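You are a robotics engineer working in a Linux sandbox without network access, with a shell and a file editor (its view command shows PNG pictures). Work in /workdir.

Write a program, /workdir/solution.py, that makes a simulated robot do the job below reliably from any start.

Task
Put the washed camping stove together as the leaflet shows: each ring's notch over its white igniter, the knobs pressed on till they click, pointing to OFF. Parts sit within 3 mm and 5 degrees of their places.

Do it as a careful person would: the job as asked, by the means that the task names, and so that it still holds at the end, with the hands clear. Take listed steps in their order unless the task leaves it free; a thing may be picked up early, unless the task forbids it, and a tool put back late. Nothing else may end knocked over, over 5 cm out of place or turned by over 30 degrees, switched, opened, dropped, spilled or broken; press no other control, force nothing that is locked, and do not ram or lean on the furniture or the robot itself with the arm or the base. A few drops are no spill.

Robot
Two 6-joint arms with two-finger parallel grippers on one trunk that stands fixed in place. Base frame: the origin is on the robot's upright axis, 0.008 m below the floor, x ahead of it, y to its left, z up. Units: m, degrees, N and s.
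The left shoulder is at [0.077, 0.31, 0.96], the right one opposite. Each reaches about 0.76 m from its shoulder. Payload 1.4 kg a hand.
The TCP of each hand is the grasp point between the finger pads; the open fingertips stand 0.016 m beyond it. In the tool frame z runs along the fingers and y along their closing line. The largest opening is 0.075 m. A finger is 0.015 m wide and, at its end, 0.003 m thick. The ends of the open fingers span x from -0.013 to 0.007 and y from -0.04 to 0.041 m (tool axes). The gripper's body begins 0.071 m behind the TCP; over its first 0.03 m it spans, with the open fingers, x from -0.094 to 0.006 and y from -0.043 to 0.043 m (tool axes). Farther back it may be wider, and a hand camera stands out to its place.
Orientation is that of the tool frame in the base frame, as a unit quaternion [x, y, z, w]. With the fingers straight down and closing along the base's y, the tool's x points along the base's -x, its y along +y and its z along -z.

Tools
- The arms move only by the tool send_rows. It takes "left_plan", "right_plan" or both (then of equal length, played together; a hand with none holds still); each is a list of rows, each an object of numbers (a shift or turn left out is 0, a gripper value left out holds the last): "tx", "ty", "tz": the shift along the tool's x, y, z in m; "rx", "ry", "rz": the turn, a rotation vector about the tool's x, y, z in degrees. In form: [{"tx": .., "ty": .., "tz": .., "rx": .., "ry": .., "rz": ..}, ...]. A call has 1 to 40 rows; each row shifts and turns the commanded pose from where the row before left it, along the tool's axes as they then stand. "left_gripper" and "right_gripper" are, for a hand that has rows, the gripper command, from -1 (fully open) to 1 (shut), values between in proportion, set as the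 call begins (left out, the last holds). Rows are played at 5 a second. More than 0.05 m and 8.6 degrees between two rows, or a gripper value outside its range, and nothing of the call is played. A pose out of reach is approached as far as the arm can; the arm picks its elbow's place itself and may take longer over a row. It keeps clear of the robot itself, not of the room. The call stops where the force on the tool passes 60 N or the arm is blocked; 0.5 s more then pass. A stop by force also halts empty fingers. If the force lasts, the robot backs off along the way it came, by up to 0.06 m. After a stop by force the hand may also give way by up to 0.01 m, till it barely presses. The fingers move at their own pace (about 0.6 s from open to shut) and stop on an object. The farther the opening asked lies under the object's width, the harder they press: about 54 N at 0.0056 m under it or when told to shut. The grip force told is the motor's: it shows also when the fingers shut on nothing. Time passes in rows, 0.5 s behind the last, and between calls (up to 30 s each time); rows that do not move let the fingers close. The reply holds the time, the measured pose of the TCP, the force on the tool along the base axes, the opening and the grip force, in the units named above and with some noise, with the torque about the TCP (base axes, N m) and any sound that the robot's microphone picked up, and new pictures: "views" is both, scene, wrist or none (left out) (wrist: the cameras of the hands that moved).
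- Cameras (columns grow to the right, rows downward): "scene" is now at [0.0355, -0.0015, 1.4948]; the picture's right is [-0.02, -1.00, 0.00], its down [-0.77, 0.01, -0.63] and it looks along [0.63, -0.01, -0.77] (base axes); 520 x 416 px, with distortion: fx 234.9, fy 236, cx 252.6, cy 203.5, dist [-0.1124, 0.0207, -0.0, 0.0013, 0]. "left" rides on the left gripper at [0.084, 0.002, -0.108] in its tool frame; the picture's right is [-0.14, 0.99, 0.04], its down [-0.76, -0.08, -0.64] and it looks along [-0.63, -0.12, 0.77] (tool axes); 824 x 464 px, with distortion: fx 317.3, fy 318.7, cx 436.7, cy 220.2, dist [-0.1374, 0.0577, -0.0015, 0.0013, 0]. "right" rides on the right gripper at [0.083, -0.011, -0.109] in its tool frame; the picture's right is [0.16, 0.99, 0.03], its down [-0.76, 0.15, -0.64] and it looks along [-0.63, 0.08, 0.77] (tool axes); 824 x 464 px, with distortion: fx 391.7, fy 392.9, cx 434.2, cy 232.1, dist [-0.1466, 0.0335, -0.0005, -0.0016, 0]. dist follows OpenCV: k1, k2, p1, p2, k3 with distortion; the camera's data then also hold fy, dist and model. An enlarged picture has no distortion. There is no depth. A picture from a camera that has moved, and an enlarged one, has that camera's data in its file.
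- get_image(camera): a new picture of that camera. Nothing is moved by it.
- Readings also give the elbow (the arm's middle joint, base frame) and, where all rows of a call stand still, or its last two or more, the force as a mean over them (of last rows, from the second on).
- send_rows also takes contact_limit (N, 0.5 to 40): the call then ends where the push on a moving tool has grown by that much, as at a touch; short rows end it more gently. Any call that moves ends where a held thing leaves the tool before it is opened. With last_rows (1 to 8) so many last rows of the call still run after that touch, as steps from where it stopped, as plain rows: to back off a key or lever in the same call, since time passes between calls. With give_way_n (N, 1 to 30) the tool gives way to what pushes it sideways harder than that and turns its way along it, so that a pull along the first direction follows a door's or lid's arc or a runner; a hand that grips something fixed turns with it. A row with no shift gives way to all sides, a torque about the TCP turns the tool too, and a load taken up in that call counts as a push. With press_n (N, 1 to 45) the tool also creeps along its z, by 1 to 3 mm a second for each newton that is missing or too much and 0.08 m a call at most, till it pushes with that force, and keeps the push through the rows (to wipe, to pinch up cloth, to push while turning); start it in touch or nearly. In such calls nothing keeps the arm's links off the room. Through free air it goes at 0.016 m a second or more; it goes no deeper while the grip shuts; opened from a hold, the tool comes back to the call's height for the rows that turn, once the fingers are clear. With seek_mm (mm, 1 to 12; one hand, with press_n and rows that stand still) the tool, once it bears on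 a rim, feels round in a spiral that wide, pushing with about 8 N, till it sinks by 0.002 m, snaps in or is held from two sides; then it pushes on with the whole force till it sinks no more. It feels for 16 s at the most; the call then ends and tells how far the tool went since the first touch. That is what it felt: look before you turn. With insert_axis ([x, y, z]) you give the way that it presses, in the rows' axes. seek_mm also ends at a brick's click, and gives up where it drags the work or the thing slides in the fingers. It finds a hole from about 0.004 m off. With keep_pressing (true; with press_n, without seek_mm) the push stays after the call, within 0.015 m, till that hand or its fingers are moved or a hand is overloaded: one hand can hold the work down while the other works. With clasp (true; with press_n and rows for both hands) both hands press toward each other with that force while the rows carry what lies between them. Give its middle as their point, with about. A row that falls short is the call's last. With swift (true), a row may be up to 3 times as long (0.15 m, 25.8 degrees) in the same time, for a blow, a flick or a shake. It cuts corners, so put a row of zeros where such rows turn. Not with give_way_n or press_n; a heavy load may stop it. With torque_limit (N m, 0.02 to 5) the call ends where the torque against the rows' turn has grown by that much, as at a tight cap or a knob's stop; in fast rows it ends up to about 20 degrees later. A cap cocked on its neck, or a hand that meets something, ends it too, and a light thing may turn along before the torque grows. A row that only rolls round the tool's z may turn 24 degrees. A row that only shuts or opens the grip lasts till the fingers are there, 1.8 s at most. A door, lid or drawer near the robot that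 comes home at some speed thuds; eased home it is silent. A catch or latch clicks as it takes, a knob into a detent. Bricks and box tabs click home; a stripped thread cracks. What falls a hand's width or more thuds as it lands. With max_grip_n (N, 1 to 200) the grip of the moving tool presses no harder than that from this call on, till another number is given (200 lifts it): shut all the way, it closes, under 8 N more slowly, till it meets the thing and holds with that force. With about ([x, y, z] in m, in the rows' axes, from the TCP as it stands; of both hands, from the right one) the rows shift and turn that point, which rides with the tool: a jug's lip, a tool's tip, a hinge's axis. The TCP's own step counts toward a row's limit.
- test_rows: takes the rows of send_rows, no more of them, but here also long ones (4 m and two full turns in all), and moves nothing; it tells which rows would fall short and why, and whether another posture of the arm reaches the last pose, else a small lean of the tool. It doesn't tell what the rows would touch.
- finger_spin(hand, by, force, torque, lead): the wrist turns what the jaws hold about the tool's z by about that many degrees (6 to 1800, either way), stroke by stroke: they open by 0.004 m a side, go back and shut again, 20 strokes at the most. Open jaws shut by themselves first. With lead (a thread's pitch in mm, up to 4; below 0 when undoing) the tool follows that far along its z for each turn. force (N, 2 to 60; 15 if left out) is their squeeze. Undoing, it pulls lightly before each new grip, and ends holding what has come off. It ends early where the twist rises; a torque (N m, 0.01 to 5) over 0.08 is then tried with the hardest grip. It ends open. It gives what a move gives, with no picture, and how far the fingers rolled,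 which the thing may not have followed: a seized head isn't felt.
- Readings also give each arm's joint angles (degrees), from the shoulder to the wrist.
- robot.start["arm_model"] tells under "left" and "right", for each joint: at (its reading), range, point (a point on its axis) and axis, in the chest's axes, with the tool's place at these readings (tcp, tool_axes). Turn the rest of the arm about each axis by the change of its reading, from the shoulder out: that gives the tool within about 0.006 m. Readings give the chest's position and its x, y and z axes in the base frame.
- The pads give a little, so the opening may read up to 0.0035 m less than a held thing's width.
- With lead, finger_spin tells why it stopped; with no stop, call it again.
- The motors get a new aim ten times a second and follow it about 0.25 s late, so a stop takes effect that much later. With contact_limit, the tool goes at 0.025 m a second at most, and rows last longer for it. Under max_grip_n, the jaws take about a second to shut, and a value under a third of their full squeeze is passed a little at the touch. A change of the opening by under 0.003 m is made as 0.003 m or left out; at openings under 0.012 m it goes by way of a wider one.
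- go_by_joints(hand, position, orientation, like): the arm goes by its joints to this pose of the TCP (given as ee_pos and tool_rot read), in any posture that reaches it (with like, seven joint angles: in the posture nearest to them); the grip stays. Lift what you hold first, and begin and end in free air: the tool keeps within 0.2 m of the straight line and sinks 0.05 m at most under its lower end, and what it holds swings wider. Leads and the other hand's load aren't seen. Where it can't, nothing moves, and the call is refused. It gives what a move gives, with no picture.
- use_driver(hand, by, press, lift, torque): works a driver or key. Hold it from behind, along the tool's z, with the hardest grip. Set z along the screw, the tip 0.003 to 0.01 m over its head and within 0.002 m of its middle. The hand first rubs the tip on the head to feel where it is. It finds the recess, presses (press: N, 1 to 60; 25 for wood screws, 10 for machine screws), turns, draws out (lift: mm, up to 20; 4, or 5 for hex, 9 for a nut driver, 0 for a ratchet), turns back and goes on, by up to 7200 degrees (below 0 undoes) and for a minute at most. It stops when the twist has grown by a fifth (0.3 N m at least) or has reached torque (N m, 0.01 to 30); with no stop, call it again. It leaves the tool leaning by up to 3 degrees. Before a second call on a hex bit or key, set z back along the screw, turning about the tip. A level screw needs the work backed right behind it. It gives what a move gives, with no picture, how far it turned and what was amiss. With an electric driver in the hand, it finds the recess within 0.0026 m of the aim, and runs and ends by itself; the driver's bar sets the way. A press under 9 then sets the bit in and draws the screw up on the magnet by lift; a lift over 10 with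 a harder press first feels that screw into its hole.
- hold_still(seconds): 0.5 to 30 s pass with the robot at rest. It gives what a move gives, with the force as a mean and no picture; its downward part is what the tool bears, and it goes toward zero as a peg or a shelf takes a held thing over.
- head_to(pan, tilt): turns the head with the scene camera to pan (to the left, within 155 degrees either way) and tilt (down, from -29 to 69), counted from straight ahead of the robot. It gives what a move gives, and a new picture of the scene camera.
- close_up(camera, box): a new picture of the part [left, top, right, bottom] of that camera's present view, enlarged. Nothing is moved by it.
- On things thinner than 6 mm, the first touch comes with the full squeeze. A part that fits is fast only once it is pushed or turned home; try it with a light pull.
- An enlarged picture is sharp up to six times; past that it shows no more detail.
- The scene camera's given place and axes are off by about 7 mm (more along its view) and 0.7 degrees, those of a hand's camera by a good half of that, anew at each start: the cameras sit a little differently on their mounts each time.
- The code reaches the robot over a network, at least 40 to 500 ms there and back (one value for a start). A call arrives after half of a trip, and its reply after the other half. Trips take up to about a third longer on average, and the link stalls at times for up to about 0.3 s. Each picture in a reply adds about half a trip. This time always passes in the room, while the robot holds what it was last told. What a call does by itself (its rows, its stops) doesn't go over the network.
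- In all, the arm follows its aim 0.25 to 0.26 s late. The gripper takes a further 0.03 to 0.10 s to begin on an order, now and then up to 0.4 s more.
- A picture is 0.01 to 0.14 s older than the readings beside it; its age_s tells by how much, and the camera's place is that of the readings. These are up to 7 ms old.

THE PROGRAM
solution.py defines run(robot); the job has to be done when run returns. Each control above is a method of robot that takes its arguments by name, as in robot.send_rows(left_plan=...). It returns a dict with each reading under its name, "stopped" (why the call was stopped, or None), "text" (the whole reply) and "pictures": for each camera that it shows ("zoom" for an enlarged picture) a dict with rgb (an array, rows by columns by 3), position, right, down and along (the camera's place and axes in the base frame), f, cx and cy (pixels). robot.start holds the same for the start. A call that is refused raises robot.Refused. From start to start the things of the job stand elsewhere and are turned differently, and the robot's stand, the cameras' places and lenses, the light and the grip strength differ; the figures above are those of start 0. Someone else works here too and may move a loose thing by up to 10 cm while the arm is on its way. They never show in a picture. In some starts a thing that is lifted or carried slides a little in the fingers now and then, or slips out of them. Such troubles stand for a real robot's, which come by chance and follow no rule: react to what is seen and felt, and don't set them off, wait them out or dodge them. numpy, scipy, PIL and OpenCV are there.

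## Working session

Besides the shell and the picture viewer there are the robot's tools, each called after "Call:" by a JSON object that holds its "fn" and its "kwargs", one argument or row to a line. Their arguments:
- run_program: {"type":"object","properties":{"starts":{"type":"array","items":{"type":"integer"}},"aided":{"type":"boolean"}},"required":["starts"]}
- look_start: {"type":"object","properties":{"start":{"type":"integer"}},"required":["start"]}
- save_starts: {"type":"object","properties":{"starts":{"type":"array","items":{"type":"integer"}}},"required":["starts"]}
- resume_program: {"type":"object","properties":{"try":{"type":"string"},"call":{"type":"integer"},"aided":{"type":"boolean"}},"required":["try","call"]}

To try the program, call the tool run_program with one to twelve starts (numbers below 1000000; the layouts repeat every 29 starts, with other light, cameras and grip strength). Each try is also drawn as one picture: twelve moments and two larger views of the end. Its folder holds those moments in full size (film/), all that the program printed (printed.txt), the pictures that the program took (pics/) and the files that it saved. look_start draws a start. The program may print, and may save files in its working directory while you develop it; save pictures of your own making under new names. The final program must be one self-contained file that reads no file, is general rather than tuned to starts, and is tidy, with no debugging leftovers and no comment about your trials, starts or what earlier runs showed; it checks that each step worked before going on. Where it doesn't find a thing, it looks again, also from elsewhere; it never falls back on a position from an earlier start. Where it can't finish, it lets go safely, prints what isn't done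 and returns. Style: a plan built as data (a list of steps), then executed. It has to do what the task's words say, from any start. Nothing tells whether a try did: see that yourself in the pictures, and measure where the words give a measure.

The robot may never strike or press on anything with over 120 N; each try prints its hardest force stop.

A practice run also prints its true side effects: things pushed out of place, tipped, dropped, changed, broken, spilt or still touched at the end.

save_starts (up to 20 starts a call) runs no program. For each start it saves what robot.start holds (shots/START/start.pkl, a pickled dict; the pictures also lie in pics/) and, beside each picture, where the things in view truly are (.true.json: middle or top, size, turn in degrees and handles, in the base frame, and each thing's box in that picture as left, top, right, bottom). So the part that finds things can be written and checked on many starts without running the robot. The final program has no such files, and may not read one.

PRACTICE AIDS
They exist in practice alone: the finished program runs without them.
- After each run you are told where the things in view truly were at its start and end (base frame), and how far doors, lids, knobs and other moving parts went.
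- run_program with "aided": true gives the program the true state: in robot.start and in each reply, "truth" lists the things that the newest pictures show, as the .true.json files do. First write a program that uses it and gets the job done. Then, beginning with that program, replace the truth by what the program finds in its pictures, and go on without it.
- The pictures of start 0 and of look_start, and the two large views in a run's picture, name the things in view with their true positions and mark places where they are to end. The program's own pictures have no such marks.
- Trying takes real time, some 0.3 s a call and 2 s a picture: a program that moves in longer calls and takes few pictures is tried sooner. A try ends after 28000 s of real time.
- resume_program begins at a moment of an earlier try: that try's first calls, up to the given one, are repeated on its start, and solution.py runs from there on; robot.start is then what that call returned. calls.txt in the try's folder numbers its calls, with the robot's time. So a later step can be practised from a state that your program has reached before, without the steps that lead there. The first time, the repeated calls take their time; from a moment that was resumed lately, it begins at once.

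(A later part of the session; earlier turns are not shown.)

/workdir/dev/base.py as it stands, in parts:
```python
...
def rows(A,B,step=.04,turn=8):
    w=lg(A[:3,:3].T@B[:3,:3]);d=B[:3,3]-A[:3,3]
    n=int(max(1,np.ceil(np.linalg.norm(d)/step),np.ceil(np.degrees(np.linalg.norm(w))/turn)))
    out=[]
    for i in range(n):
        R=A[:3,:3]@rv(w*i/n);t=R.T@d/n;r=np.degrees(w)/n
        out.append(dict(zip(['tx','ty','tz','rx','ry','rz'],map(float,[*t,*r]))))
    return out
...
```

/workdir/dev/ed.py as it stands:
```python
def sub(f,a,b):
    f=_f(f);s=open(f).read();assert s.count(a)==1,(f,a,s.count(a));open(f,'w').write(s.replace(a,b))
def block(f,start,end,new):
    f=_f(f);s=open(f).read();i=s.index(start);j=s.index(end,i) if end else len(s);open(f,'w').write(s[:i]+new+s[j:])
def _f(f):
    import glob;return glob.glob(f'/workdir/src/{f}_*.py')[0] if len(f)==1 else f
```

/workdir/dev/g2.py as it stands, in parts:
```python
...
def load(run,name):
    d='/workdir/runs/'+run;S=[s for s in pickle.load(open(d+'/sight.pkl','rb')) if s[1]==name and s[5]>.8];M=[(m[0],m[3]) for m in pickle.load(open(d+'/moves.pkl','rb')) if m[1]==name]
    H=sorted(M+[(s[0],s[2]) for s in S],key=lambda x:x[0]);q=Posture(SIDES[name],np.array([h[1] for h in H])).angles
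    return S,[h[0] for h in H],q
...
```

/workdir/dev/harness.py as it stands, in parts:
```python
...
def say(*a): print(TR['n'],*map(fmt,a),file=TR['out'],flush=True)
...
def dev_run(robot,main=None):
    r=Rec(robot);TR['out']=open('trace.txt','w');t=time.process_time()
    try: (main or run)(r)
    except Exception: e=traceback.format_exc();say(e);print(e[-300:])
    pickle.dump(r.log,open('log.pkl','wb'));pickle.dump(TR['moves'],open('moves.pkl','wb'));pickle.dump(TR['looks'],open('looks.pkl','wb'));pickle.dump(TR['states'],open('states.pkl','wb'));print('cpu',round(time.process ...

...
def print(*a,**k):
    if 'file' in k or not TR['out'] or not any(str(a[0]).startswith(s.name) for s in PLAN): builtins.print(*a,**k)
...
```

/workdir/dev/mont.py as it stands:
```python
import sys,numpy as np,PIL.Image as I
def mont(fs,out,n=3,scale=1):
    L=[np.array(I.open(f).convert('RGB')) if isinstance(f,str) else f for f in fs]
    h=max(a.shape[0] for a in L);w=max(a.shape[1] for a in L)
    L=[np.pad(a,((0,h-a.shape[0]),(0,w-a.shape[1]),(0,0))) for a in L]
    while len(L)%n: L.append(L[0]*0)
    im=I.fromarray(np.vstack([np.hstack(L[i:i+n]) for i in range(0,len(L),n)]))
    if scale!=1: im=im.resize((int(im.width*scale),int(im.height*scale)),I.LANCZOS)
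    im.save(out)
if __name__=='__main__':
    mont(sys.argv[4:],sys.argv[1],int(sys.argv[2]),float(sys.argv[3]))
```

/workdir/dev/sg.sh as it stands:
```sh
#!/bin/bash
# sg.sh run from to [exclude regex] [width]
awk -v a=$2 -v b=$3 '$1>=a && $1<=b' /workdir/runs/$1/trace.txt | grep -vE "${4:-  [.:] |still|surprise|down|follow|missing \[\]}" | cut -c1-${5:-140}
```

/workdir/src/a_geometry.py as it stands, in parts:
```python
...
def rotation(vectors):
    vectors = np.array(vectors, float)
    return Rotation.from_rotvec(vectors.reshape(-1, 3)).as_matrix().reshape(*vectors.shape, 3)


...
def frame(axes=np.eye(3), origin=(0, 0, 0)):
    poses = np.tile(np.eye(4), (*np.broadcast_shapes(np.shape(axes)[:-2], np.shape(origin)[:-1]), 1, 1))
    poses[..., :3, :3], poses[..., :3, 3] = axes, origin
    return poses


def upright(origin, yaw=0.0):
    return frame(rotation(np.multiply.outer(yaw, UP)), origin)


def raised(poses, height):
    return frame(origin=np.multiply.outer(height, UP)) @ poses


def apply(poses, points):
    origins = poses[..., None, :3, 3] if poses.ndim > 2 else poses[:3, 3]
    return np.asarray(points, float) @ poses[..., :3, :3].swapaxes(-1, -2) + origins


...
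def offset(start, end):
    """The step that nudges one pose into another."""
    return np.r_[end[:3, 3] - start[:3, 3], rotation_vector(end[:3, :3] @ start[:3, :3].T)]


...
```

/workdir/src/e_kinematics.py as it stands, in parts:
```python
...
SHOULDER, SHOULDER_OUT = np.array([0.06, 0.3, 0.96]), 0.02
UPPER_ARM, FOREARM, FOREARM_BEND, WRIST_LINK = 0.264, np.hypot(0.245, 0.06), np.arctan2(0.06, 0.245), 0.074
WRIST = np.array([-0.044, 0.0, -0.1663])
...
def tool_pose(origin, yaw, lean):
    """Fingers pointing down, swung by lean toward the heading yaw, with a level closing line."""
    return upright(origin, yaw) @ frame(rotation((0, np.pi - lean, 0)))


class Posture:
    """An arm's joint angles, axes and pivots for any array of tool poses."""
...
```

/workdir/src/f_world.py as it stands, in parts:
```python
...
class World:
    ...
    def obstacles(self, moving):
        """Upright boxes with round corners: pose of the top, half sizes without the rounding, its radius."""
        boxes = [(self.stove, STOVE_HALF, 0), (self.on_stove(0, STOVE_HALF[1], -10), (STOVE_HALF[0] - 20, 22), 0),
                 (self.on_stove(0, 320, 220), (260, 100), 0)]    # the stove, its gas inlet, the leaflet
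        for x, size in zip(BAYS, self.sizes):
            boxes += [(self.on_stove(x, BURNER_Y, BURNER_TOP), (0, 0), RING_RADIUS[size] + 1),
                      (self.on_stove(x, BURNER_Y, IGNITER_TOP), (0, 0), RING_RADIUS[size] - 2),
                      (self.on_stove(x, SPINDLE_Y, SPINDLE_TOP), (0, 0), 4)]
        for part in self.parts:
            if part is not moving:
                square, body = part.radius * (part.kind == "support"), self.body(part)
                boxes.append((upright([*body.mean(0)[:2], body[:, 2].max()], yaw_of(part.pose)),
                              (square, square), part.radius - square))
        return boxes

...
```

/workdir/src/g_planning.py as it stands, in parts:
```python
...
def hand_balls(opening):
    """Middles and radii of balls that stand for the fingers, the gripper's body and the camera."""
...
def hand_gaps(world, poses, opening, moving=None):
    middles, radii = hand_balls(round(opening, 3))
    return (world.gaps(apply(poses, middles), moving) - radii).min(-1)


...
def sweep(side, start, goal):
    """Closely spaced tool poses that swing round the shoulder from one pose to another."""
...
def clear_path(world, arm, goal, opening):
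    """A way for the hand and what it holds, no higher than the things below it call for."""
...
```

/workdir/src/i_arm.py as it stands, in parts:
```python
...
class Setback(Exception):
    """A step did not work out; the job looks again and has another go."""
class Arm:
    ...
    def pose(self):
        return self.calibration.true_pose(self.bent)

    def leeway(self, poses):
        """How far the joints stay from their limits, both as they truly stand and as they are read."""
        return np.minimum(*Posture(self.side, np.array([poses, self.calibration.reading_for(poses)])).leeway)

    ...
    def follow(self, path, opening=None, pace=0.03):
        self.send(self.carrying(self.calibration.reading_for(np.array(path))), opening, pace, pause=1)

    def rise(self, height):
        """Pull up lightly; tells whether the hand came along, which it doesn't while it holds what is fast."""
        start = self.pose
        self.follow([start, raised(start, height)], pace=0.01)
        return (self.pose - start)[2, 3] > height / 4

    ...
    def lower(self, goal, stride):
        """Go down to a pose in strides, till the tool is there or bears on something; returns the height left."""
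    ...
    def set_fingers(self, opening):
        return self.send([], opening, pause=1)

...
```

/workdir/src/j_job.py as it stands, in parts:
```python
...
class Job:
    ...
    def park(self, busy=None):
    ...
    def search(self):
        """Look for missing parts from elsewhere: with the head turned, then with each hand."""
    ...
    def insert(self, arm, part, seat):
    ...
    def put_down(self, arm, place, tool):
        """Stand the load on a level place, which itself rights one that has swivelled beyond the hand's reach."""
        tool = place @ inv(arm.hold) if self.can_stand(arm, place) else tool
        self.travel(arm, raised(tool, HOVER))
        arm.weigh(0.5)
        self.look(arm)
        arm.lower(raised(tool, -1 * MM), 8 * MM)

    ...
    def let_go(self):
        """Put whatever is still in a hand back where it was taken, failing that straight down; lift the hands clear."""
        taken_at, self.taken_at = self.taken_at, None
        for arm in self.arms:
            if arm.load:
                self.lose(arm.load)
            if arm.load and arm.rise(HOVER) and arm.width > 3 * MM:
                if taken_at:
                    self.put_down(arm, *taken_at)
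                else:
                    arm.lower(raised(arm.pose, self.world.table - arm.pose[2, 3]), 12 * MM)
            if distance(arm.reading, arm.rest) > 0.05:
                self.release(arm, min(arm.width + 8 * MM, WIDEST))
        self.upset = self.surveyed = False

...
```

```bash
cd /workdir && dev/sg.sh 037_start20 14 60 "  : |still|surprise|follow|missing \[\]|stove" 190; tail -8 runs/037_start20/trace.txt | cut -c1-200
```

```text
14   . R 2 lag (-0.0 -0.3 -6.8 0.1 -0.1 0.0) F [ 0.  0. -1.] w 0.0464   
14 SETBACK the right arm fell short
15   . R 6 lag (1.7 1.7 4.0 0.2 -0.3 -0.0) F [ 0. -2. -0.] w 0.0464   
16   . R 2 lag (0.1 0.0 0.2 -0.2 0.2 0.0) F [-1.  1.  0.] w 0.0464   
16 down (1.9 1.5 66.9 0.4 -0.6 -0.2) 0.0005434
17   . R 2 lag (-0.3 -1.1 -0.1 -0.2 0.2 -0.1) F [ 1. -0.  0.] w 0.0464   
17 down (0.9 0.8 55.2 0.4 -0.6 -0.2) 0.0008058
18   . R 2 lag (-1.1 -0.8 -5.4 -0.2 0.2 0.0) F [ 1. -0. -1.] w 0.0464   
18 SETBACK the right arm fell short
19   . R 6 lag (1.9 1.9 3.1 0.5 -0.7 0.1) F [-2. -2. -1.] w 0.0464   
20   . R 2 lag (-0.1 0.3 -0.1 0.2 -0.2 0.1) F [ 0. -0.  0.] w 0.0464   
20 down (2.3 1.6 67.5 0.3 -0.5 0.0) 0.0008328
21   . R 2 lag (0.5 0.4 -0.4 0.2 -0.2 -0.1) F [0. 0. 0.] w 0.0464   
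21 down (-0.1 -0.5 55.8 0.3 -0.5 -0.0) 0.001088
22   . R 2 lag (-0.4 0.5 -7.1 0.1 -0.2 0.1) F [ 1.  1. -0.] w 0.0464   
22 SETBACK the right arm fell short
23   . R 6 lag (3.2 2.5 4.1 0.3 -0.4 -0.1) F [-0. -0. -1.] w 0.0464   
24   . R 2 lag (0.3 -0.6 0.2 -0.1 0.2 -0.0) F [ 0. -1. -0.] w 0.0464   
24 down (3.4 2.8 69.0 0.4 -0.7 -0.2) 0.0005448
25   . R 2 lag (0.4 -0.4 0.6 -0.1 0.2 -0.0) F [-1.  0.  0.] w 0.0464   
25 down (-0.0 -0.2 56.6 0.4 -0.7 -0.2) 9.206e-05
26   . R 2 lag (0.7 0.0 -6.5 -0.1 0.1 -0.0) F [0. 0. 1.] w 0.0464   
26 SETBACK the right arm fell short
27   . R 6 lag (1.6 1.4 2.9 0.5 -0.6 -0.1) F [-1.  0. -1.] w 0.0464   
28   . R 2 lag (-0.5 -0.7 -1.6 0.1 -0.2 -0.0) F [0. 0. 0.] w 0.0464   
28 down (2.4 2.1 72.2 0.4 -0.4 -0.1) 0.002342
29   . R 2 lag (-0.4 -0.8 -0.7 0.2 -0.2 -0.0) F [-1.  1. -1.] w 0.0464   
29 down (0.1 -0.1 59.2 0.2 -0.4 -0.2) 0.001392
30   . R 2 lag (-0.3 -0.9 -7.3 0.1 -0.2 -0.0) F [-1. -0. -0.] w 0.0464   
30 SETBACK the right arm fell short
31   . R 6 lag (2.1 1.8 4.0 0.2 -0.2 -0.1) F [-0. -1. -1.] w 0.0464   
32   . R 2 lag (-0.2 0.1 0.6 -0.1 0.1 -0.1) F [-1.  0. -1.] w 0.0464   
32 down (2.3 1.9 71.9 0.4 -0.4 0.0) 0.0001419
33   . R 2 lag (-0.7 -0.0 0.2 -0.1 0.2 0.1) F [ 0. -1.  1.] w 0.0464   
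33 down (0.7 0.1 60.3 0.3 -0.5 -0.1) 0.000501
34   . R 2 lag (-0.2 0.8 -5.8 -0.1 -0.0 -0.1) F [-1. -0. -0.] w 0.0464   
34 SETBACK the right arm fell short
35   . R 6 lag (1.7 1.6 4.0 0.2 -0.2 0.1) F [ 0. -1. -2.] w 0.0464   
36   . R 2 lag (-0.5 0.1 -0.3 -0.2 0.3 0.3) F [-1.  0. -0.] w 0.0464   
36 down (2.2 1.7 73.4 0.4 -0.6 -0.1) 0.001049
37   . R 2 lag (-0.1 -0.5 0.0 -0.1 0.1 0.0) F [1. 1. 0.] w 0.0464   
37 down (0.1 0.1 61.1 0.4 -0.4 -0.1) 0.0006997
38   . R 2 lag (-0.8 -1.1 -6.8 -0.2 0.3 0.0) F [ 0. -1.  1.] w 0.0464   
38 SETBACK the right arm fell short
39   . R 6 lag (2.5 2.1 3.6 0.5 -0.8 -0.0) F [ 1.  1. -1.] w 0.0464   
40   . R 2 lag (0.6 0.2 0.0 0.3 -0.4 -0.1) F [-0. -0.  0.] w 0.0464   
40 down (2.2 1.7 74.7 0.2 -0.4 0.0) 0.0007254
41   . R 2 lag (0.5 0.5 -0.6 0.2 -0.4 -0.0) F [-0.  0. -0.] w 0.0464   
41 down (0.1 -0.0 63.3 0.3 -0.4 -0.0) 0.001284
42   . R 2 lag (0.2 -0.1 -5.7 0.1 -0.2 -0.1) F [0. 0. 0.] w 0.0464   
42 SETBACK the right arm fell short
43   . R 6 lag (1.8 1.9 3.5 0.3 -0.4 0.1) F [-1. -1. -2.] w 0.0464   
44   . R 2 lag (-0.3 0.3 -0.3 -0.0 -0.0 -0.0) F [ 0. -0.  0.] w 0.0464   
44 down (2.2 1.7 75.5 0.4 -0.4 0.1) 0.001041
45   . R 2 lag (-0.2 0.5 -0.5 -0.0 -0.0 -0.0) F [0. 0. 0.] w 0.0464   
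45 down (0.0 -0.3 63.7 0.4 -0.4 0.0) 0.001195
46   . R 2 lag (-0.1 0.9 -6.0 0.0 -0.2 -0.0) F [ 0.  1. -1.] w 0.0464   
46 SETBACK the right arm fell short
47   . R 6 lag (1.3 0.9 3.3 0.2 -0.3 0.1) F [-2. -1. -1.] w 0.0464   
48   . R 2 lag (-0.6 -0.5 -0.4 -0.1 0.1 0.1) F [-0.  1.  0.] w 0.0464   
48 down (1.9 1.6 76.4 0.4 -0.4 0.0) 0.001147
49   . R 2 lag (-0.5 -0.3 -0.1 -0.1 0.1 0.1) F [-0. -0.  0.] w 0.0464   
49 down (-0.0 -0.1 64.0 0.4 -0.4 0.0) 0.0008015
50   . R 2 lag (-0.3 -0.3 -6.5 0.0 0.1 0.1) F [-1.  0.  0.] w 0.0464   
50 SETBACK the right arm fell short
51   . R 6 lag (2.2 1.3 4.0 0.4 -0.6 -0.1) F [ 0.  0. -1.] w 0.0464   
52   . R 2 lag (0.2 0.2 0.6 -0.1 -0.0 0.1) F [-0.  1. -0.] w 0.0464   
52 down (1.8 1.6 76.6 0.5 -0.6 -0.1) 0.0001392
53   . R 2 lag (0.3 -0.5 0.7 -0.0 -0.0 -0.0) F [0. 0. 1.] w 0.0464   
53 down (0.5 0.2 64.5 0.4 -0.6 -0.1) -6.127e-06
54   . R 2 lag (0.3 0.1 -6.1 -0.0 -0.1 0.1) F [ 0.  1. -0.] w 0.0464   
54 SETBACK the right arm fell short
55   . R 6 lag (2.0 1.2 3.2 0.4 -0.6 -0.2) F [-0.  0. -1.] w 0.0464   
56   . R 2 lag (-0.1 0.2 -0.4 -0.1 -0.1 -0.1) F [-0. -0.  0.] w 0.0464   
56 down (2.0 1.4 78.5 0.5 -0.4 0.1) 0.001139
57   . R 2 lag (0.2 -0.2 -0.4 -0.1 -0.1 -0.2) F [ 0. -0.  0.] w 0.0464   
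57 down (0.3 -0.1 66.5 0.5 -0.5 0.0) 0.001095
58   . R 2 lag (-0.4 -0.3 -6.4 -0.1 -0.1 -0.1) F [-1.  1.  0.] w 0.0464   
58 SETBACK the right arm fell short
59   . R 6 lag (2.0 2.3 3.5 0.4 -0.1 0.1) F [-2. -1. -1.] w 0.0464   
60   . R 2 lag (0.4 -0.3 -0.6 0.1 0.3 0.0) F [-0. -0. -0.] w 0.0464   
60 down (1.8 2.6 79.9 0.4 -0.4 0.1) 0.001347
319   . R 2 lag (0.7 1.6 0.3 -0.2 0.0 0.2) F [-0. -0.  0.] w 0.0464   
319 down (0.4 0.2 121.9 -0.0 0.0 -0.0) 0.003252
320   . R 2 lag (-0.1 0.5 0.0 -0.3 0.0 0.0) F [ 0. -1.  0.] w 0.0464   
320 down (0.9 1.2 110.2 0.1 0.0 0.2) 0.003504
321   . R 2 lag (-0.3 0.7 -3.1 -0.2 0.0 0.2) F [-0.  0. -0.] w 0.0464   
321 down (0.3 -0.3 101.5 -0.0 0.0 -0.0) 0.006544
322   . R 2 lag (-0.2 0.5 -15.1 -0.2 -0.0 0.0) F [ 1. -1.  0.] w 0.0464   
322 SETBACK the right arm fell short
```

```bash
cd /workdir && dev/sg.sh 037_start20 0 14 "  : |still|surprise|follow|missing \[\]|stove" 150|head -24; cd dev; python - <<'EOF'
from lib import *
L=pickle.load(open('/workdir/runs/037_start20/log.pkl','rb'))
print(L[0][2]['text'][:600]);print(L[0][2]['right_width'])
print(L[18][2]['text'][:900])
L=pickle.load(open('/workdir/runs/036_start20/log.pkl','rb'));print(L[0][2]['text'][:200],L[0][2]['right_width'])
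EOF
```

```text
1   . R 6 lag (38.2 -78.3 62.7 -0.3 -0.5 -53.3) F [-0. -0. -2.] w 0.0464   
2   . R 7 lag (65.5 -13.6 45.0 -0.4 -0.1 -41.9) F [ 2.  1. -2.] w 0.0464   
2 SETBACK the right arm fell short
3   . R 6 lag (2.1 0.3 3.4 0.3 -0.4 -0.1) F [-1. -1. -2.] w 0.0464   
4   . R 2 lag (0.3 -1.2 -0.7 -0.2 0.1 -0.1) F [0. 0. 0.] w 0.0464   
4 down (1.8 1.7 63.3 0.5 -0.5 0.0) 0.001446
5   . R 2 lag (0.5 -1.0 -1.0 -0.1 0.0 -0.2) F [ 1.  0. -0.] w 0.0464   
5 down (-0.1 -0.2 51.6 0.4 -0.4 0.1) 0.001702
6   . R 2 lag (0.2 -0.9 -7.3 -0.1 0.0 -0.2) F [-1. -1. -0.] w 0.0464   
6 SETBACK the right arm fell short
7   . R 6 lag (2.4 1.7 3.5 0.2 -0.2 -0.0) F [ 0. -0. -2.] w 0.0464   
8   . R 2 lag (0.1 0.2 -0.3 -0.2 0.0 0.2) F [ 0. -0.  1.] w 0.0464   
8 down (2.1 2.1 64.9 0.4 -0.3 -0.1) 0.001042
9   . R 2 lag (0.5 -0.9 0.0 -0.1 0.2 -0.1) F [1. 1. 0.] w 0.0464   
9 down (0.2 0.5 52.6 0.4 -0.4 -0.0) 0.0006998
10   . R 2 lag (0.6 0.2 -6.2 -0.1 0.0 0.0) F [ 0. -0. -0.] w 0.0464   
10 SETBACK the right arm fell short
11   . R 6 lag (1.6 1.6 3.4 0.3 -0.4 0.2) F [ 0.  1. -1.] w 0.0464   
12   . R 2 lag (0.2 0.2 -0.1 0.0 -0.0 0.1) F [ 0. -0. -0.] w 0.0464   
12 down (1.7 1.3 65.7 0.2 -0.4 0.0) 0.0008378
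13   . R 2 lag (-0.6 -0.1 -0.8 0.0 -0.0 0.1) F [-0.  1.  0.] w 0.0464   
13 down (0.8 0.5 54.4 0.2 -0.4 0.1) 0.001502
14   . R 2 lag (-0.0 -0.3 -6.8 0.1 -0.1 0.0) F [ 0.  0. -1.] w 0.0464   
14 SETBACK the right arm fell short
time_s: 129.9
left_ee_pos: [0.1466, 0.5363, 1.0187]
left_tool_rot: [-0.574, 0.819, -0.002, 0.0]
left_ft_force: [1.2, 1.1, 0.2]
left_ft_torque: [0.0, 0.02, 0.06]
left_width: 0.0749
left_grip_force: 0.0
left_joint angles: [-70.0, 5.8, 0.0, 89.7, 84.6, 89.8, 0.1]
left_elbow: [0.0758, 0.3437, 1.223]
right_ee_pos: [0.3185, -0.166, 0.8109]
right_tool_rot: [0.723, -0.685, -0.062, -0.064]
right_ft_force: [0.5, -0.4, -0.5]
right_ft_torque: [-0.03, 0.0, -0.02]
right_width: 0.0464
right_grip_force: 55.9
right_joint angles: [29.9, 16.0, 0.0, 126.4, 32.6, 81.1, -62.8]
right_elbow: [0.141, -0.254, 1.2139]
r
0.0464
time_s: 153.8
left_ee_pos: [0.1466, 0.5363, 1.0187]
left_tool_rot: [-0.574, 0.819, -0.002, 0.0]
left_ft_force: [0.6, 0.4, -0.1]
left_ft_torque: [0.03, -0.04, 0.02]
left_width: 0.0749
left_grip_force: 0.0
left_joint angles: [-70.0, 5.8, 0.0, 89.7, 84.6, 89.8, 0.1]
left_elbow: [0.0758, 0.3437, 1.223]
right_ee_pos: [0.2476, -0.1577, 0.7964]
right_tool_rot: [0.921, -0.379, -0.081, -0.042]
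right_ft_force: [0.8, -0.2, -1.0]
right_ft_torque: [0.02, 0.02, 0.0]
right_width: 0.0464
right_grip_force: 56.0
right_joint angles: [40.4, 7.6, 0.0, 141.7, 30.8, 79.5, -95.0]
right_elbow: [0.1021, -0.264, 1.222]
right hand out of reach, approached as far as the arm can: row 2 (row 2: the arm would meet the robot's body; short by 0.006 m and 0.0 degrees)
right joints allow a turn about the tool's z of: [230.0, 0.0]
chest position: [-0.0001, -0.0001, 0.9601]
chest axes: [[1.0, 0.0, 0.0], [0.0, 1.0, 0.0], [0.0
time_s: 127.8
left_ee_pos: [0.1466, 0.5363, 1.0187]
left_tool_rot: [-0.574, 0.819, -0.002, 0.0]
left_ft_force: [1.2, 1.1, 0.2]
left_ft_torque: [0.0, 0.02, 0.06]
left_width: 0.0749
left_grip_force: 0.0 0.0
```

```bash
cd /workdir/dev && cat > e.py <<'EOF'
from ed import *
sub('j','''            if arm.load and arm.rise(HOVER) and arm.width > 3 * MM:
                if taken_at:
                    self.put_down(arm, *taken_at)
                else:
                    arm.lower(raised(arm.pose, self.world.table - arm.pose[2, 3]), 12 * MM)
''','''                if not taken_at:
                    with contextlib.suppress(Setback):
                        arm.lower(raised(arm.pose, self.world.table - (arm.pose @ arm.hold)[2, 3]), 12 * MM)
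                elif arm.rise(HOVER) and arm.width > 3 * MM:
                    self.put_down(arm, *taken_at)
''')
EOF
python e.py; cat > x1.py <<'EOF'
from lib import *
import lib
def probe(robot):
    job=Job(robot);a=job.arms[1]
    for head,lean in ((0,10),(45,10),(90,10),(135,10),(-45,10),(0,40),(60,40),(0,-20)):
      out=[]
      for y in (-.3,-.2,-.1,0,.1):
        xs=np.arange(.40,.14,-.01);P=[tool_pose((.42,y,.95),head*DEG,lean*DEG)]+[tool_pose((x,y,.765),head*DEG,lean*DEG) for x in xs]
        c=a.reading;rows=[]
        for p in P:
            s=offset(c,p);sh,tu=s.reshape(2,3)@c[:3,:3];rows.append(dict(zip(("tx","ty","tz","rx","ry","rz"),[*sh.tolist(),*(tu/DEG).tolist()])));c=p
        try: t=robot.test_rows(right_plan=rows)['text']
        except Exception as e: t=str(e)
        say(head,lean,y,t)
EOF
cat > ../solution.py <<'EOF'
import sys; sys.path.insert(0,'/workdir/dev')
import lib,x1
def run(robot): lib.dev_run(robot,x1.probe)
EOF
```

```text
(no output)
```

Call:
{"fn": "run_program", "kwargs": {
  "starts": [20],
  "aided": true
}}

```text
start 20: the program ran to its end; ended at 6 s after 40 calls; force stops 0; side effects: none; picture: runs/038_start20/film.png
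truly, at the start (base frame, m): medium burner ring middle [0.349, -0.444, 0.762], turned -10.0 degrees; medium burner cap middle [0.274, -0.281, 0.755], turned 24.0 degrees; pan support middle [0.503, 0.373, 0.772], turned -167.0 degrees; small burner ring middle [0.354, -0.381, 0.762], turned 16.0 degrees; small burner cap middle [0.38, 0.207, 0.755], turned -146.0 degrees; pan support middle [0.75, 0.405, 0.772], turned 170.0 degrees; large burner ring middle [0.498, -0.471, 0.762], turned 175.0 degrees; large burner cap middle [0.349, -0.084, 0.755], turned -116.0 degrees; pan support middle [0.626, -0.399, 0.772], turned -77.0 degrees; stove knob middle [0.626, 0.324, 0.762], turned -44.0 degrees; stove knob middle [0.383, 0.129, 0.762], turned -37.0 degrees; stove knob middle [0.522, -0.312, 0.762], turned 15.0 degrees; camping stove middle [0.561, -0.012, 0.788], turned -101.0 degrees
truly, at the end (base frame, m): medium burner ring middle [0.349, -0.444, 0.762], turned -10.0 degrees; medium burner cap middle [0.274, -0.281, 0.755], turned 24.0 degrees; pan support middle [0.503, 0.373, 0.772], turned -167.0 degrees; small burner ring middle [0.354, -0.381, 0.762], turned 16.0 degrees; small burner cap middle [0.38, 0.207, 0.755], turned -146.0 degrees; pan support middle [0.75, 0.405, 0.772], turned 170.0 degrees; large burner ring middle [0.498, -0.471, 0.762], turned 175.0 degrees; large burner cap middle [0.349, -0.084, 0.755], turned -116.0 degrees; pan support middle [0.626, -0.399, 0.772], turned -77.0 degrees; stove knob middle [0.626, 0.324, 0.762], turned -44.0 degrees; stove knob middle [0.383, 0.129, 0.762], turned -37.0 degrees; stove knob middle [0.522, -0.312, 0.762], turned 15.0 degrees; camping stove middle [0.561, -0.012, 0.788], turned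 -101.0 degrees
cpu 0
```

```bash
cd /workdir && head -c 1800 runs/038_start20/trace.txt
```

```text
1 0 10 -0.3 right hand would fall short: row 15, 16, 17, 18, 19, 20, 21, 22, 23, 24, 25, 26, 27 (row 15: the arm would meet the robot's body; short by 0.005 m and 0.0 degrees; no clear posture reaches the last pose from here)
2 0 10 -0.2 right hand would fall short: row 15, 16, 17, 18, 19, 20, 21, 22, 23, 24, 25, 26, 27 (row 15: the arm would meet the robot's body; short by 0.005 m and 0.0 degrees; no clear posture reaches the last pose from here)
3 0 10 -0.1 right hand would fall short: row 2, 3, 4, 5, 6, 7, 8, 9, 10, 11, 12, 13, 14, 15, 16, 17, 18, 19, 20, 21, 22, 23, 24, 25, 26, 27 (row 2: the arm would meet the other arm; short by 0.183 m and 0.0 degrees; no clear posture reaches the last pose from here)
4 0 10 0 right hand would fall short: row 1, 2, 3, 4, 5, 6, 7, 8, 9, 10, 11, 12, 13, 14, 15, 16, 17, 18, 19, 20, 21, 22, 23, 24, 25, 26, 27 (row 1: the arm would meet the other arm; short by 0.144 m and 5.0 degrees; no clear posture reaches the last pose from here)
5 0 10 0.1 right hand would fall short: row 1, 2, 3, 4, 5, 6, 7, 8, 9, 10, 11, 12, 13, 14, 15, 16, 17, 18, 19, 20, 21, 22, 23, 24, 25, 26, 27 (row 1: the arm would meet the other arm; short by 0.247 m and 6.0 degrees; no clear posture reaches the last pose from here)
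6 45 10 -0.3 right hand would fall short: row 18, 19, 20, 21, 22, 23, 24, 25, 26, 27 (row 18: the arm would meet the robot's body; short by 0.004 m and 0.0 degrees; no clear posture reaches the last pose from here)
7 45 10 -0.2 right hand would fall short: row 18, 19, 20, 21, 22, 23, 24, 25, 26, 27 (row 18: the arm would meet the robot's body; short by 0.004 m and 0.0 degrees; no clear posture reaches the last pose from here)
8 45 10 -0.1 right hand would fall short: row 1, 2, 3, 4, 5, 6, 7, 8, 9, 10, 11, 12, 13, 14, 15, 16, 17, 18, 19, 20, 2
```

```bash
cd /workdir/dev && cat > x1.py <<'EOF'
from lib import *
import lib
def first_bad(robot,a,P):
    c=a.reading;rows=[]
    for p in P:
        s=offset(c,p);sh,tu=s.reshape(2,3)@c[:3,:3];rows.append(dict(zip(("tx","ty","tz","rx","ry","rz"),[*sh.tolist(),*(tu/DEG).tolist()])));c=p
    try: t=robot.test_rows(right_plan=rows)['text']
    except Exception as e: return str(e)[:60]
    m=re.search(r'\(row (\d+): ([^;]*);',t)
    if not m: return 'free'
    p=P[int(m[1])-1];c,r=hand_balls(.075);B=apply(p,c)
    return f"{m[2][-22:]} tcp {p[:3,3].round(3)} minx {(B[:,0]-r).min():.3f} at z {B[(B[:,0]-r).argmin(),2]:.3f} leeway {Posture(-1,p).leeway/DEG:.0f} wrist {apply(p,WRIST).round(3)}"
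def probe(robot):
    np.set_printoptions(precision=3)
    job=Job(robot);a=job.arms[1];job.park();a.follow(sweep(-1,a.pose,tool_pose((.35,-.3,.98),0,10*DEG)))
    for head,lean in ((0,10),(45,10),(90,10),(135,10),(0,40),(60,40),(0,-20)):
      for y in (-.6,-.45,-.3,-.15,0,.1):
        T=lambda x,z:tool_pose((x,y,z),head*DEG,lean*DEG)
        say(head,lean,y,first_bad(robot,a,[T(.38,.93)]+[T(x,.765) for x in np.arange(.40,.10,-.008)]))
    for x,y in((.22,-.3),(.22,-.15),(.22,0),(.18,-.5),(.12,-.6)):
        say('down',first_bad(robot,a,[tool_pose((x,y,z),0,0) for z in np.arange(.98,.70,-.008)]))
EOF
```

```text
(no output)
```

Call:
{"fn": "run_program", "kwargs": {
  "starts": [20],
  "aided": true
}}

```text
start 20: the program ran to its end; ended at 22 s after 50 calls; force stops 0; side effects: none; picture: runs/039_start20/film.png
truly, at the start (base frame, m): medium burner ring middle [0.349, -0.444, 0.762], turned -10.0 degrees; medium burner cap middle [0.274, -0.281, 0.755], turned 24.0 degrees; pan support middle [0.503, 0.373, 0.772], turned -167.0 degrees; small burner ring middle [0.354, -0.381, 0.762], turned 16.0 degrees; small burner cap middle [0.38, 0.207, 0.755], turned -146.0 degrees; pan support middle [0.75, 0.405, 0.772], turned 170.0 degrees; large burner ring middle [0.498, -0.471, 0.762], turned 175.0 degrees; large burner cap middle [0.349, -0.084, 0.755], turned -116.0 degrees; pan support middle [0.626, -0.399, 0.772], turned -77.0 degrees; stove knob middle [0.626, 0.324, 0.762], turned -44.0 degrees; stove knob middle [0.383, 0.129, 0.762], turned -37.0 degrees; stove knob middle [0.522, -0.312, 0.762], turned 15.0 degrees; camping stove middle [0.561, -0.012, 0.788], turned -101.0 degrees
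truly, at the end (base frame, m): medium burner ring middle [0.349, -0.444, 0.762], turned -10.0 degrees; medium burner cap middle [0.274, -0.281, 0.755], turned 24.0 degrees; pan support middle [0.503, 0.373, 0.772], turned -167.0 degrees; small burner ring middle [0.354, -0.381, 0.762], turned 16.0 degrees; small burner cap middle [0.38, 0.207, 0.755], turned -146.0 degrees; pan support middle [0.75, 0.405, 0.772], turned 170.0 degrees; large burner ring middle [0.498, -0.471, 0.762], turned 175.0 degrees; large burner cap middle [0.349, -0.084, 0.755], turned -116.0 degrees; pan support middle [0.626, -0.399, 0.772], turned -77.0 degrees; stove knob middle [0.626, 0.324, 0.762], turned -44.0 degrees; stove knob middle [0.383, 0.129, 0.762], turned -37.0 degrees; stove knob middle [0.522, -0.312, 0.762], turned 15.0 degrees; camping stove middle [0.561, -0.012, 0.788], turned -101.0 degrees
cpu 0
```

```bash
cd /workdir && grep -v "  \. " runs/039_start20/trace.txt | cut -d' ' -f2- | sed 's/ meet the robot.s//' | cut -c1-130
```

```text
0 10 -0.6 free
0 10 -0.45  body tcp [ 0.176 -0.45   0.765] minx 0.049 at z 0.877 leeway 6 wrist [ 0.19  -0.45   0.936]
0 10 -0.3  body tcp [ 0.264 -0.3    0.765] minx 0.137 at z 0.877 leeway 10 wrist [ 0.278 -0.3    0.936]
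0 10 -0.15  body tcp [ 0.264 -0.15   0.765] minx 0.137 at z 0.877 leeway 21 wrist [ 0.278 -0.15   0.936]
0 10 0  body tcp [0.264 0.    0.765] minx 0.137 at z 0.877 leeway 51 wrist [0.278 0.    0.936]
0 10 0.1 (1 is at the shoulder) tcp [0.38 0.1  0.93] minx 0.253 at z 1.042 leeway -20 wrist [0.394 0.1   1.101]
45 10 -0.6 (1 is at the shoulder) tcp [ 0.128 -0.6    0.765] minx 0.023 at z 0.877 leeway -7 wrist [ 0.138 -0.59   0.936]
45 10 -0.45  body tcp [ 0.216 -0.45   0.765] minx 0.111 at z 0.877 leeway 12 wrist [ 0.226 -0.44   0.936]
45 10 -0.3  body tcp [ 0.232 -0.3    0.765] minx 0.127 at z 0.877 leeway 2 wrist [ 0.242 -0.29   0.936]
45 10 -0.15  body tcp [ 0.232 -0.15   0.765] minx 0.127 at z 0.877 leeway 16 wrist [ 0.242 -0.14   0.936]
45 10 0  body tcp [0.232 0.    0.765] minx 0.127 at z 0.877 leeway 46 wrist [0.242 0.01  0.936]
45 10 0.1 (1 is at the shoulder) tcp [0.38 0.1  0.93] minx 0.275 at z 1.042 leeway -20 wrist [0.39  0.11  1.101]
90 10 -0.6 (1 is at the shoulder) tcp [ 0.38 -0.6   0.93] minx 0.315 at z 0.994 leeway -19 wrist [ 0.38  -0.586  1.101]
90 10 -0.45 (1 is at the shoulder) tcp [ 0.304 -0.45   0.765] minx 0.239 at z 0.829 leeway -6 wrist [ 0.304 -0.436  0.936]
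90 10 -0.3  body tcp [ 0.216 -0.3    0.765] minx 0.151 at z 0.829 leeway -1 wrist [ 0.216 -0.286  0.936]
90 10 -0.15  body tcp [ 0.216 -0.15   0.765] minx 0.151 at z 0.829 leeway 13 wrist [ 0.216 -0.136  0.936]
90 10 0  body tcp [0.216 0.    0.765] minx 0.151 at z 0.829 leeway 44 wrist [0.216 0.014 0.936]
90 10 0.1 (1 is at the shoulder) tcp [0.38 0.1  0.93] minx 0.315 at z 0.994 leeway -20 wrist [0.38  0.114 1.101]
135 10 -0.6 (1 is at the shoulder) tcp [ 0.38 -0.6   0.93] minx 0.284 at z 0.996 leeway -65 wrist [ 0.37  -0.59   1.101]
135 10 -0.45 (1 is at the shoulder) tcp [ 0.38 -0.45  0.93] minx 0.284 at z 0.996 leeway -47 wrist [ 0.37  -0.44   1.101]
135 10 -0.3 (1 is at the shoulder) tcp [ 0.38 -0.3   0.93] minx 0.284 at z 0.996 leeway -21 wrist [ 0.37  -0.29   1.101]
135 10 -0.15  body tcp [ 0.256 -0.15   0.765] minx 0.160 at z 0.831 leeway 19 wrist [ 0.246 -0.14   0.936]
135 10 0  body tcp [0.256 0.    0.765] minx 0.160 at z 0.831 leeway 37 wrist [0.246 0.01  0.936]
135 10 0.1 (1 is at the shoulder) tcp [0.38 0.1  0.93] minx 0.284 at z 0.996 leeway -20 wrist [0.37  0.11  1.101]
0 40 -0.6 free
0 40 -0.45  body tcp [ 0.208 -0.45   0.765] minx 0.040 at z 0.806 leeway -6 wrist [ 0.135 -0.45   0.921]
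0 40 -0.3  body tcp [ 0.312 -0.3    0.765] minx 0.144 at z 0.806 leeway -9 wrist [ 0.239 -0.3    0.921]
0 40 -0.15  body tcp [ 0.312 -0.15   0.765] minx 0.144 at z 0.806 leeway 6 wrist [ 0.239 -0.15   0.921]
0 40 0  body tcp [0.312 0.    0.765] minx 0.144 at z 0.806 leeway 38 wrist [0.239 0.    0.921]
0 40 0.1  body tcp [0.312 0.1   0.765] minx 0.144 at z 0.806 leeway 44 wrist [0.239 0.1   0.921]
60 40 -0.6 (1 is at the shoulder) tcp [ 0.38 -0.6   0.93] minx 0.275 at z 0.971 leeway -17 wrist [ 0.343 -0.663  1.086]
60 40 -0.45 (1 is at the shoulder) tcp [ 0.248 -0.45   0.765] minx 0.143 at z 0.806 leeway -8 wrist [ 0.211 -0.513  0.921]
60 40 -0.3  body tcp [ 0.232 -0.3    0.765] minx 0.127 at z 0.806 leeway -5 wrist [ 0.195 -0.363  0.921]
60 40 -0.15  body tcp [ 0.232 -0.15   0.765] minx 0.127 at z 0.806 leeway -12 wrist [ 0.195 -0.213  0.921]
60 40 0  body tcp [0.232 0.    0.765] minx 0.127 at z 0.806 leeway 13 wrist [ 0.195 -0.063  0.921]
60 40 0.1  body tcp [0.232 0.1   0.765] minx 0.127 at z 0.806 leeway 36 wrist [0.195 0.037 0.921]
0 -20 -0.6 (1 is at the shoulder) tcp [ 0.38 -0.6   0.93] minx 0.324 at z 1.083 leeway -26 wrist [ 0.478 -0.6    1.071]
0 -20 -0.45 (1 is at the shoulder) tcp [ 0.38 -0.45  0.93] minx 0.324 at z 1.083 leeway -10 wrist [ 0.478 -0.45   1.071]
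0 -20 -0.3 (1 is at the shoulder) tcp [ 0.38 -0.3   0.93] minx 0.324 at z 1.083 leeway -6 wrist [ 0.478 -0.3    1.071]
0 -20 -0.15 (1 is at the shoulder) tcp [ 0.38 -0.15  0.93] minx 0.324 at z 1.083 leeway -10 wrist [ 0.478 -0.15   1.071]
0 -20 0 (1 is at the shoulder) tcp [0.38 0.   0.93] minx 0.324 at z 1.083 leeway -26 wrist [0.478 0.    1.071]
0 -20 0.1 (1 is at the shoulder) tcp [0.38 0.1  0.93] minx 0.324 at z 1.083 leeway -23 wrist [0.478 0.1   1.071]
down  body tcp [ 0.22  -0.3    0.868] minx 0.114 at z 0.998 leeway 21 wrist [ 0.264 -0.3    1.034]
down  body tcp [ 0.22  -0.15   0.748] minx 0.114 at z 0.878 leeway 20 wrist [ 0.264 -0.15   0.914]
down  body tcp [0.22  0.    0.748] minx 0.114 at z 0.878 leeway 50 wrist [0.264 0.    0.914]
down free
down free
```

```bash
cd /workdir/dev && cat > e.py <<'EOF'
from ed import *
sub('f','''        for x, size in zip(BAYS, self.sizes):
            boxes +=''','''        boxes.append((upright(TRUNK[2] * UP), TRUNK[:2] / self.mm, 0))
        for x, size in zip(BAYS, self.sizes):
            boxes +=''')
sub('e','''UPPER_ARM, FOREARM, F''','''TRUNK = np.array([0.15, 0.4, 0.88])    # a top corner of the block that bears the shoulders
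UPPER_ARM, FOREARM, F''')
EOF
python e.py; ls ../runs/*/tumbled.pkl; ls ../runs/033_start16 | grep -v jpg; cat ../runs/033_start16/solution.py 2>/dev/null | head -50; python - <<'EOF'
from lib import *
for r in ('035_start20','035_start18','035_start19','035_start16'): print(r,sorted(pickle.load(open(f'/workdir/runs/{r}/states.pkl','rb')))[:30])
EOF
```

```text
../runs/031_start18/tumbled.pkl
../runs/032_start15/tumbled.pkl
../runs/033_start16/tumbled.pkl
calls.txt
film
film.png
log.pkl
looks.pkl
moves.pkl
pics
printed.txt
solution.py
states.pkl
trace.txt
tumbled.pkl
import sys; sys.path.insert(0,'/workdir/dev')
import lib
from lib import *
def main(robot):
    TR['pics']=False
    run=min(glob.glob('/workdir/runs/028_start1[56]'),key=lambda d:abs(pickle.load(open(d+'/log.pkl','rb'))[0][2]['pictures']['scene']['f']-robot.start['pictures']['scene']['f']))
    run=os.path.basename(run);n=sorted(pickle.load(open(f'/workdir/runs/{run}/states.pkl','rb')))[1]
    job=resumed_job(robot,(run,n));w=job.world;look=job.head.look(job.aims[0],w.table);job.head.picture();T=TR['truth'];D=[]
    for t in T:
        if t['tilt']>10:
            c=apply(w.stove@inv(TR['W']),t['centre']);D.append(dict(t=t,c=c,head=look.detail(c,.05),hand=[]))
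    for d in D:
        arm=job.arms[int(d['c'][1]<0)];job.park(arm);h=np.arctan2(*(d['c']-SHOULDER*[1,arm.side,0])[1::-1])
        for sw in(-40,50):
            job.travel(arm,pinch(d['c']+UP*.05,h+sw*DEG,10*DEG),.07);d['hand'].append((job.look(arm).detail(d['c'],.05),arm.pose,arm.width))
    look.camera=None
    for v in look.views+look.details+[h[0] for d in D for h in d['hand']]: v.cache={}
    pickle.dump((w,look,D,T,TR['W']),open('tumbled.pkl','wb'));print(run,len(D))
def run(robot): lib.dev_run(robot,main)
035_start20 [37, 50, 69, 85, 210, 228, 358, 375, 503, 520, 654, 671]
035_start18 [36, 49, 81, 127, 179, 209, 272, 322, 335, 347, 390, 394, 405, 453, 491, 576, 596, 640, 677, 731, 786, 838]
035_start19 [36, 52, 105, 150, 198, 245, 289, 357, 420, 480, 520, 523, 532, 583, 614, 672, 726]
035_start16 [36, 51, 82, 126, 173, 202, 252, 294, 337, 389, 435, 474, 529, 583, 613, 667, 724]
```

```bash
cd /workdir/dev && cat > x2.py <<'EOF'
from lib import *
import lib
def injected(P,tilts=(50,100)):
  def main(robot):
    rng=np.random.default_rng(int(robot.start['pictures']['scene']['f']*1000) if 'scene' in robot.start.get('pictures',{}) else 1);done=set();_travel=Job.travel
    def travel(s,arm,goal,opening=None):
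        p=arm.load
        if p and not s.upset and id(p) not in done:
            done.add(id(p))
            if rng.random()<P[p.kind]:
                path=clear_path(s.world,arm,goal,arm.width);k=rng.integers(len(path)//5,3*len(path)//4+1);end=path[k]
                a=rng.uniform(*tilts)*DEG*(p.kind!='support')
                for h in np.arange(0,.15,.01):
                    q=[raised(path[k],h)@frame(rotation((0,-b,0))) for b in np.linspace(0,a,8)];q=[x for x in q if arm.leeway(x)>3*DEG]
                    if q and hand_gaps(s.world,np.array(q),.075,p).min()>.025: break
                s.surveyed=False;arm.follow([*path[:k+1],*q]);arm.set_fingers(WIDEST if p.kind!='support' else .03);arm.load=None
                if q: arm.follow([raised(x,.02) for x in q[::-1]])
                arm.load=p;arm.set_fingers(0);raise Setback(f'INJECTED {p}')
        _travel(s,arm,goal,opening)
    Job.travel=travel
    run(robot)
  return main
EOF
cat > ../solution.py <<'EOF'
import sys; sys.path.insert(0,'/workdir/dev')
import lib,x2
def run(robot): lib.dev_run(robot,x2.injected(dict(ring=.7,cap=.6,support=.3,knob=.7)))
EOF
cp ../solution.py inj.py
```

```text
(no output)
```

Call:
{"fn": "run_program", "kwargs": {
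  "starts": [22,28],
  "aided": true
}}

```text
start 22: the program ran to its end; ended at 752 s after 612 calls; force stops 0; side effects: none; picture: runs/040_start22/film.png
truly, at the start (base frame, m): medium burner ring middle [0.527, -0.231, 0.749], turned 158.0 degrees; medium burner cap middle [0.465, -0.192, 0.742], turned -13.0 degrees; pan support middle [0.477, 0.554, 0.758], turned -121.0 degrees; small burner ring middle [0.423, -0.29, 0.749], turned -80.0 degrees; small burner cap middle [0.368, 0.279, 0.742], turned -48.0 degrees; pan support middle [0.682, 0.576, 0.758], turned 31.0 degrees; large burner ring middle [0.386, 0.026, 0.749], turned -22.0 degrees; large burner cap middle [0.362, 0.091, 0.742], turned -78.0 degrees; pan support middle [0.644, -0.258, 0.758], turned -112.0 degrees; stove knob middle [0.423, -0.068, 0.749], turned -124.0 degrees; stove knob middle [0.379, 0.188, 0.749], turned 157.0 degrees; stove knob middle [0.373, 0.372, 0.749], turned -130.0 degrees; camping stove middle [0.566, 0.131, 0.772], turned -79.0 degrees
truly, at the end (base frame, m): medium burner ring middle [0.56, 0.275, 0.799], turned -79.0 degrees; medium burner cap middle [0.57, 0.027, 0.793], turned -81.0 degrees; pan support middle [0.477, 0.554, 0.758], turned -121.0 degrees; small burner ring middle [0.588, 0.135, 0.799], turned -80.0 degrees; small burner cap middle [0.551, 0.225, 0.791], turned 75.0 degrees; pan support middle [0.682, 0.576, 0.758], turned 31.0 degrees; large burner ring middle [0.614, -0.007, 0.799], turned -79.0 degrees; large burner cap middle [0.614, -0.007, 0.81], turned -82.0 degrees; pan support middle [0.644, -0.258, 0.758], turned -112.0 degrees; stove knob middle [0.423, -0.068, 0.749], turned -124.0 degrees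; stove knob middle [0.379, 0.188, 0.749], turned 157.0 degrees; stove knob middle [0.373, 0.372, 0.749], turned -130.0 degrees
Not done: put the caps on the rings; set the pan supports into the wells; press the knobs on, pointing to OFF
cpu 143

start 28: the program ran to its end; ended at 727 s after 457 calls; force stops 0; side effects: cs ring small on the floor; picture: runs/040_start28/film.png
truly, at the start (base frame, m): medium burner ring middle [0.35, 0.153, 0.748], turned 146.0 degrees; medium burner cap middle [0.333, -0.001, 0.741], turned -151.0 degrees; pan support middle [0.449, 0.521, 0.758], turned 115.0 degrees; small burner ring middle [0.484, -0.212, 0.748], turned -57.0 degrees; small burner cap middle [0.34, 0.251, 0.741], turned -87.0 degrees; pan support middle [0.644, 0.476, 0.758], turned -31.0 degrees; large burner ring middle [0.514, -0.373, 0.748], turned -21.0 degrees; large burner cap middle [0.373, -0.145, 0.741], turned -57.0 degrees; pan support middle [0.651, -0.335, 0.758], turned 172.0 degrees; stove knob middle [0.525, 0.412, 0.748], turned 180.0 degrees; stove knob middle [0.335, 0.069, 0.748], turned -149.0 degrees; stove knob middle [0.355, -0.374, 0.748], turned -34.0 degrees; camping stove middle [0.56, 0.071, 0.774], turned -88.0 degrees
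truly, at the end (base frame, m): 
Not done: seat the rings with their notches over the igniters; put the caps on the rings; set the pan supports into the wells; press the knobs on, pointing to OFF
cpu 210
```

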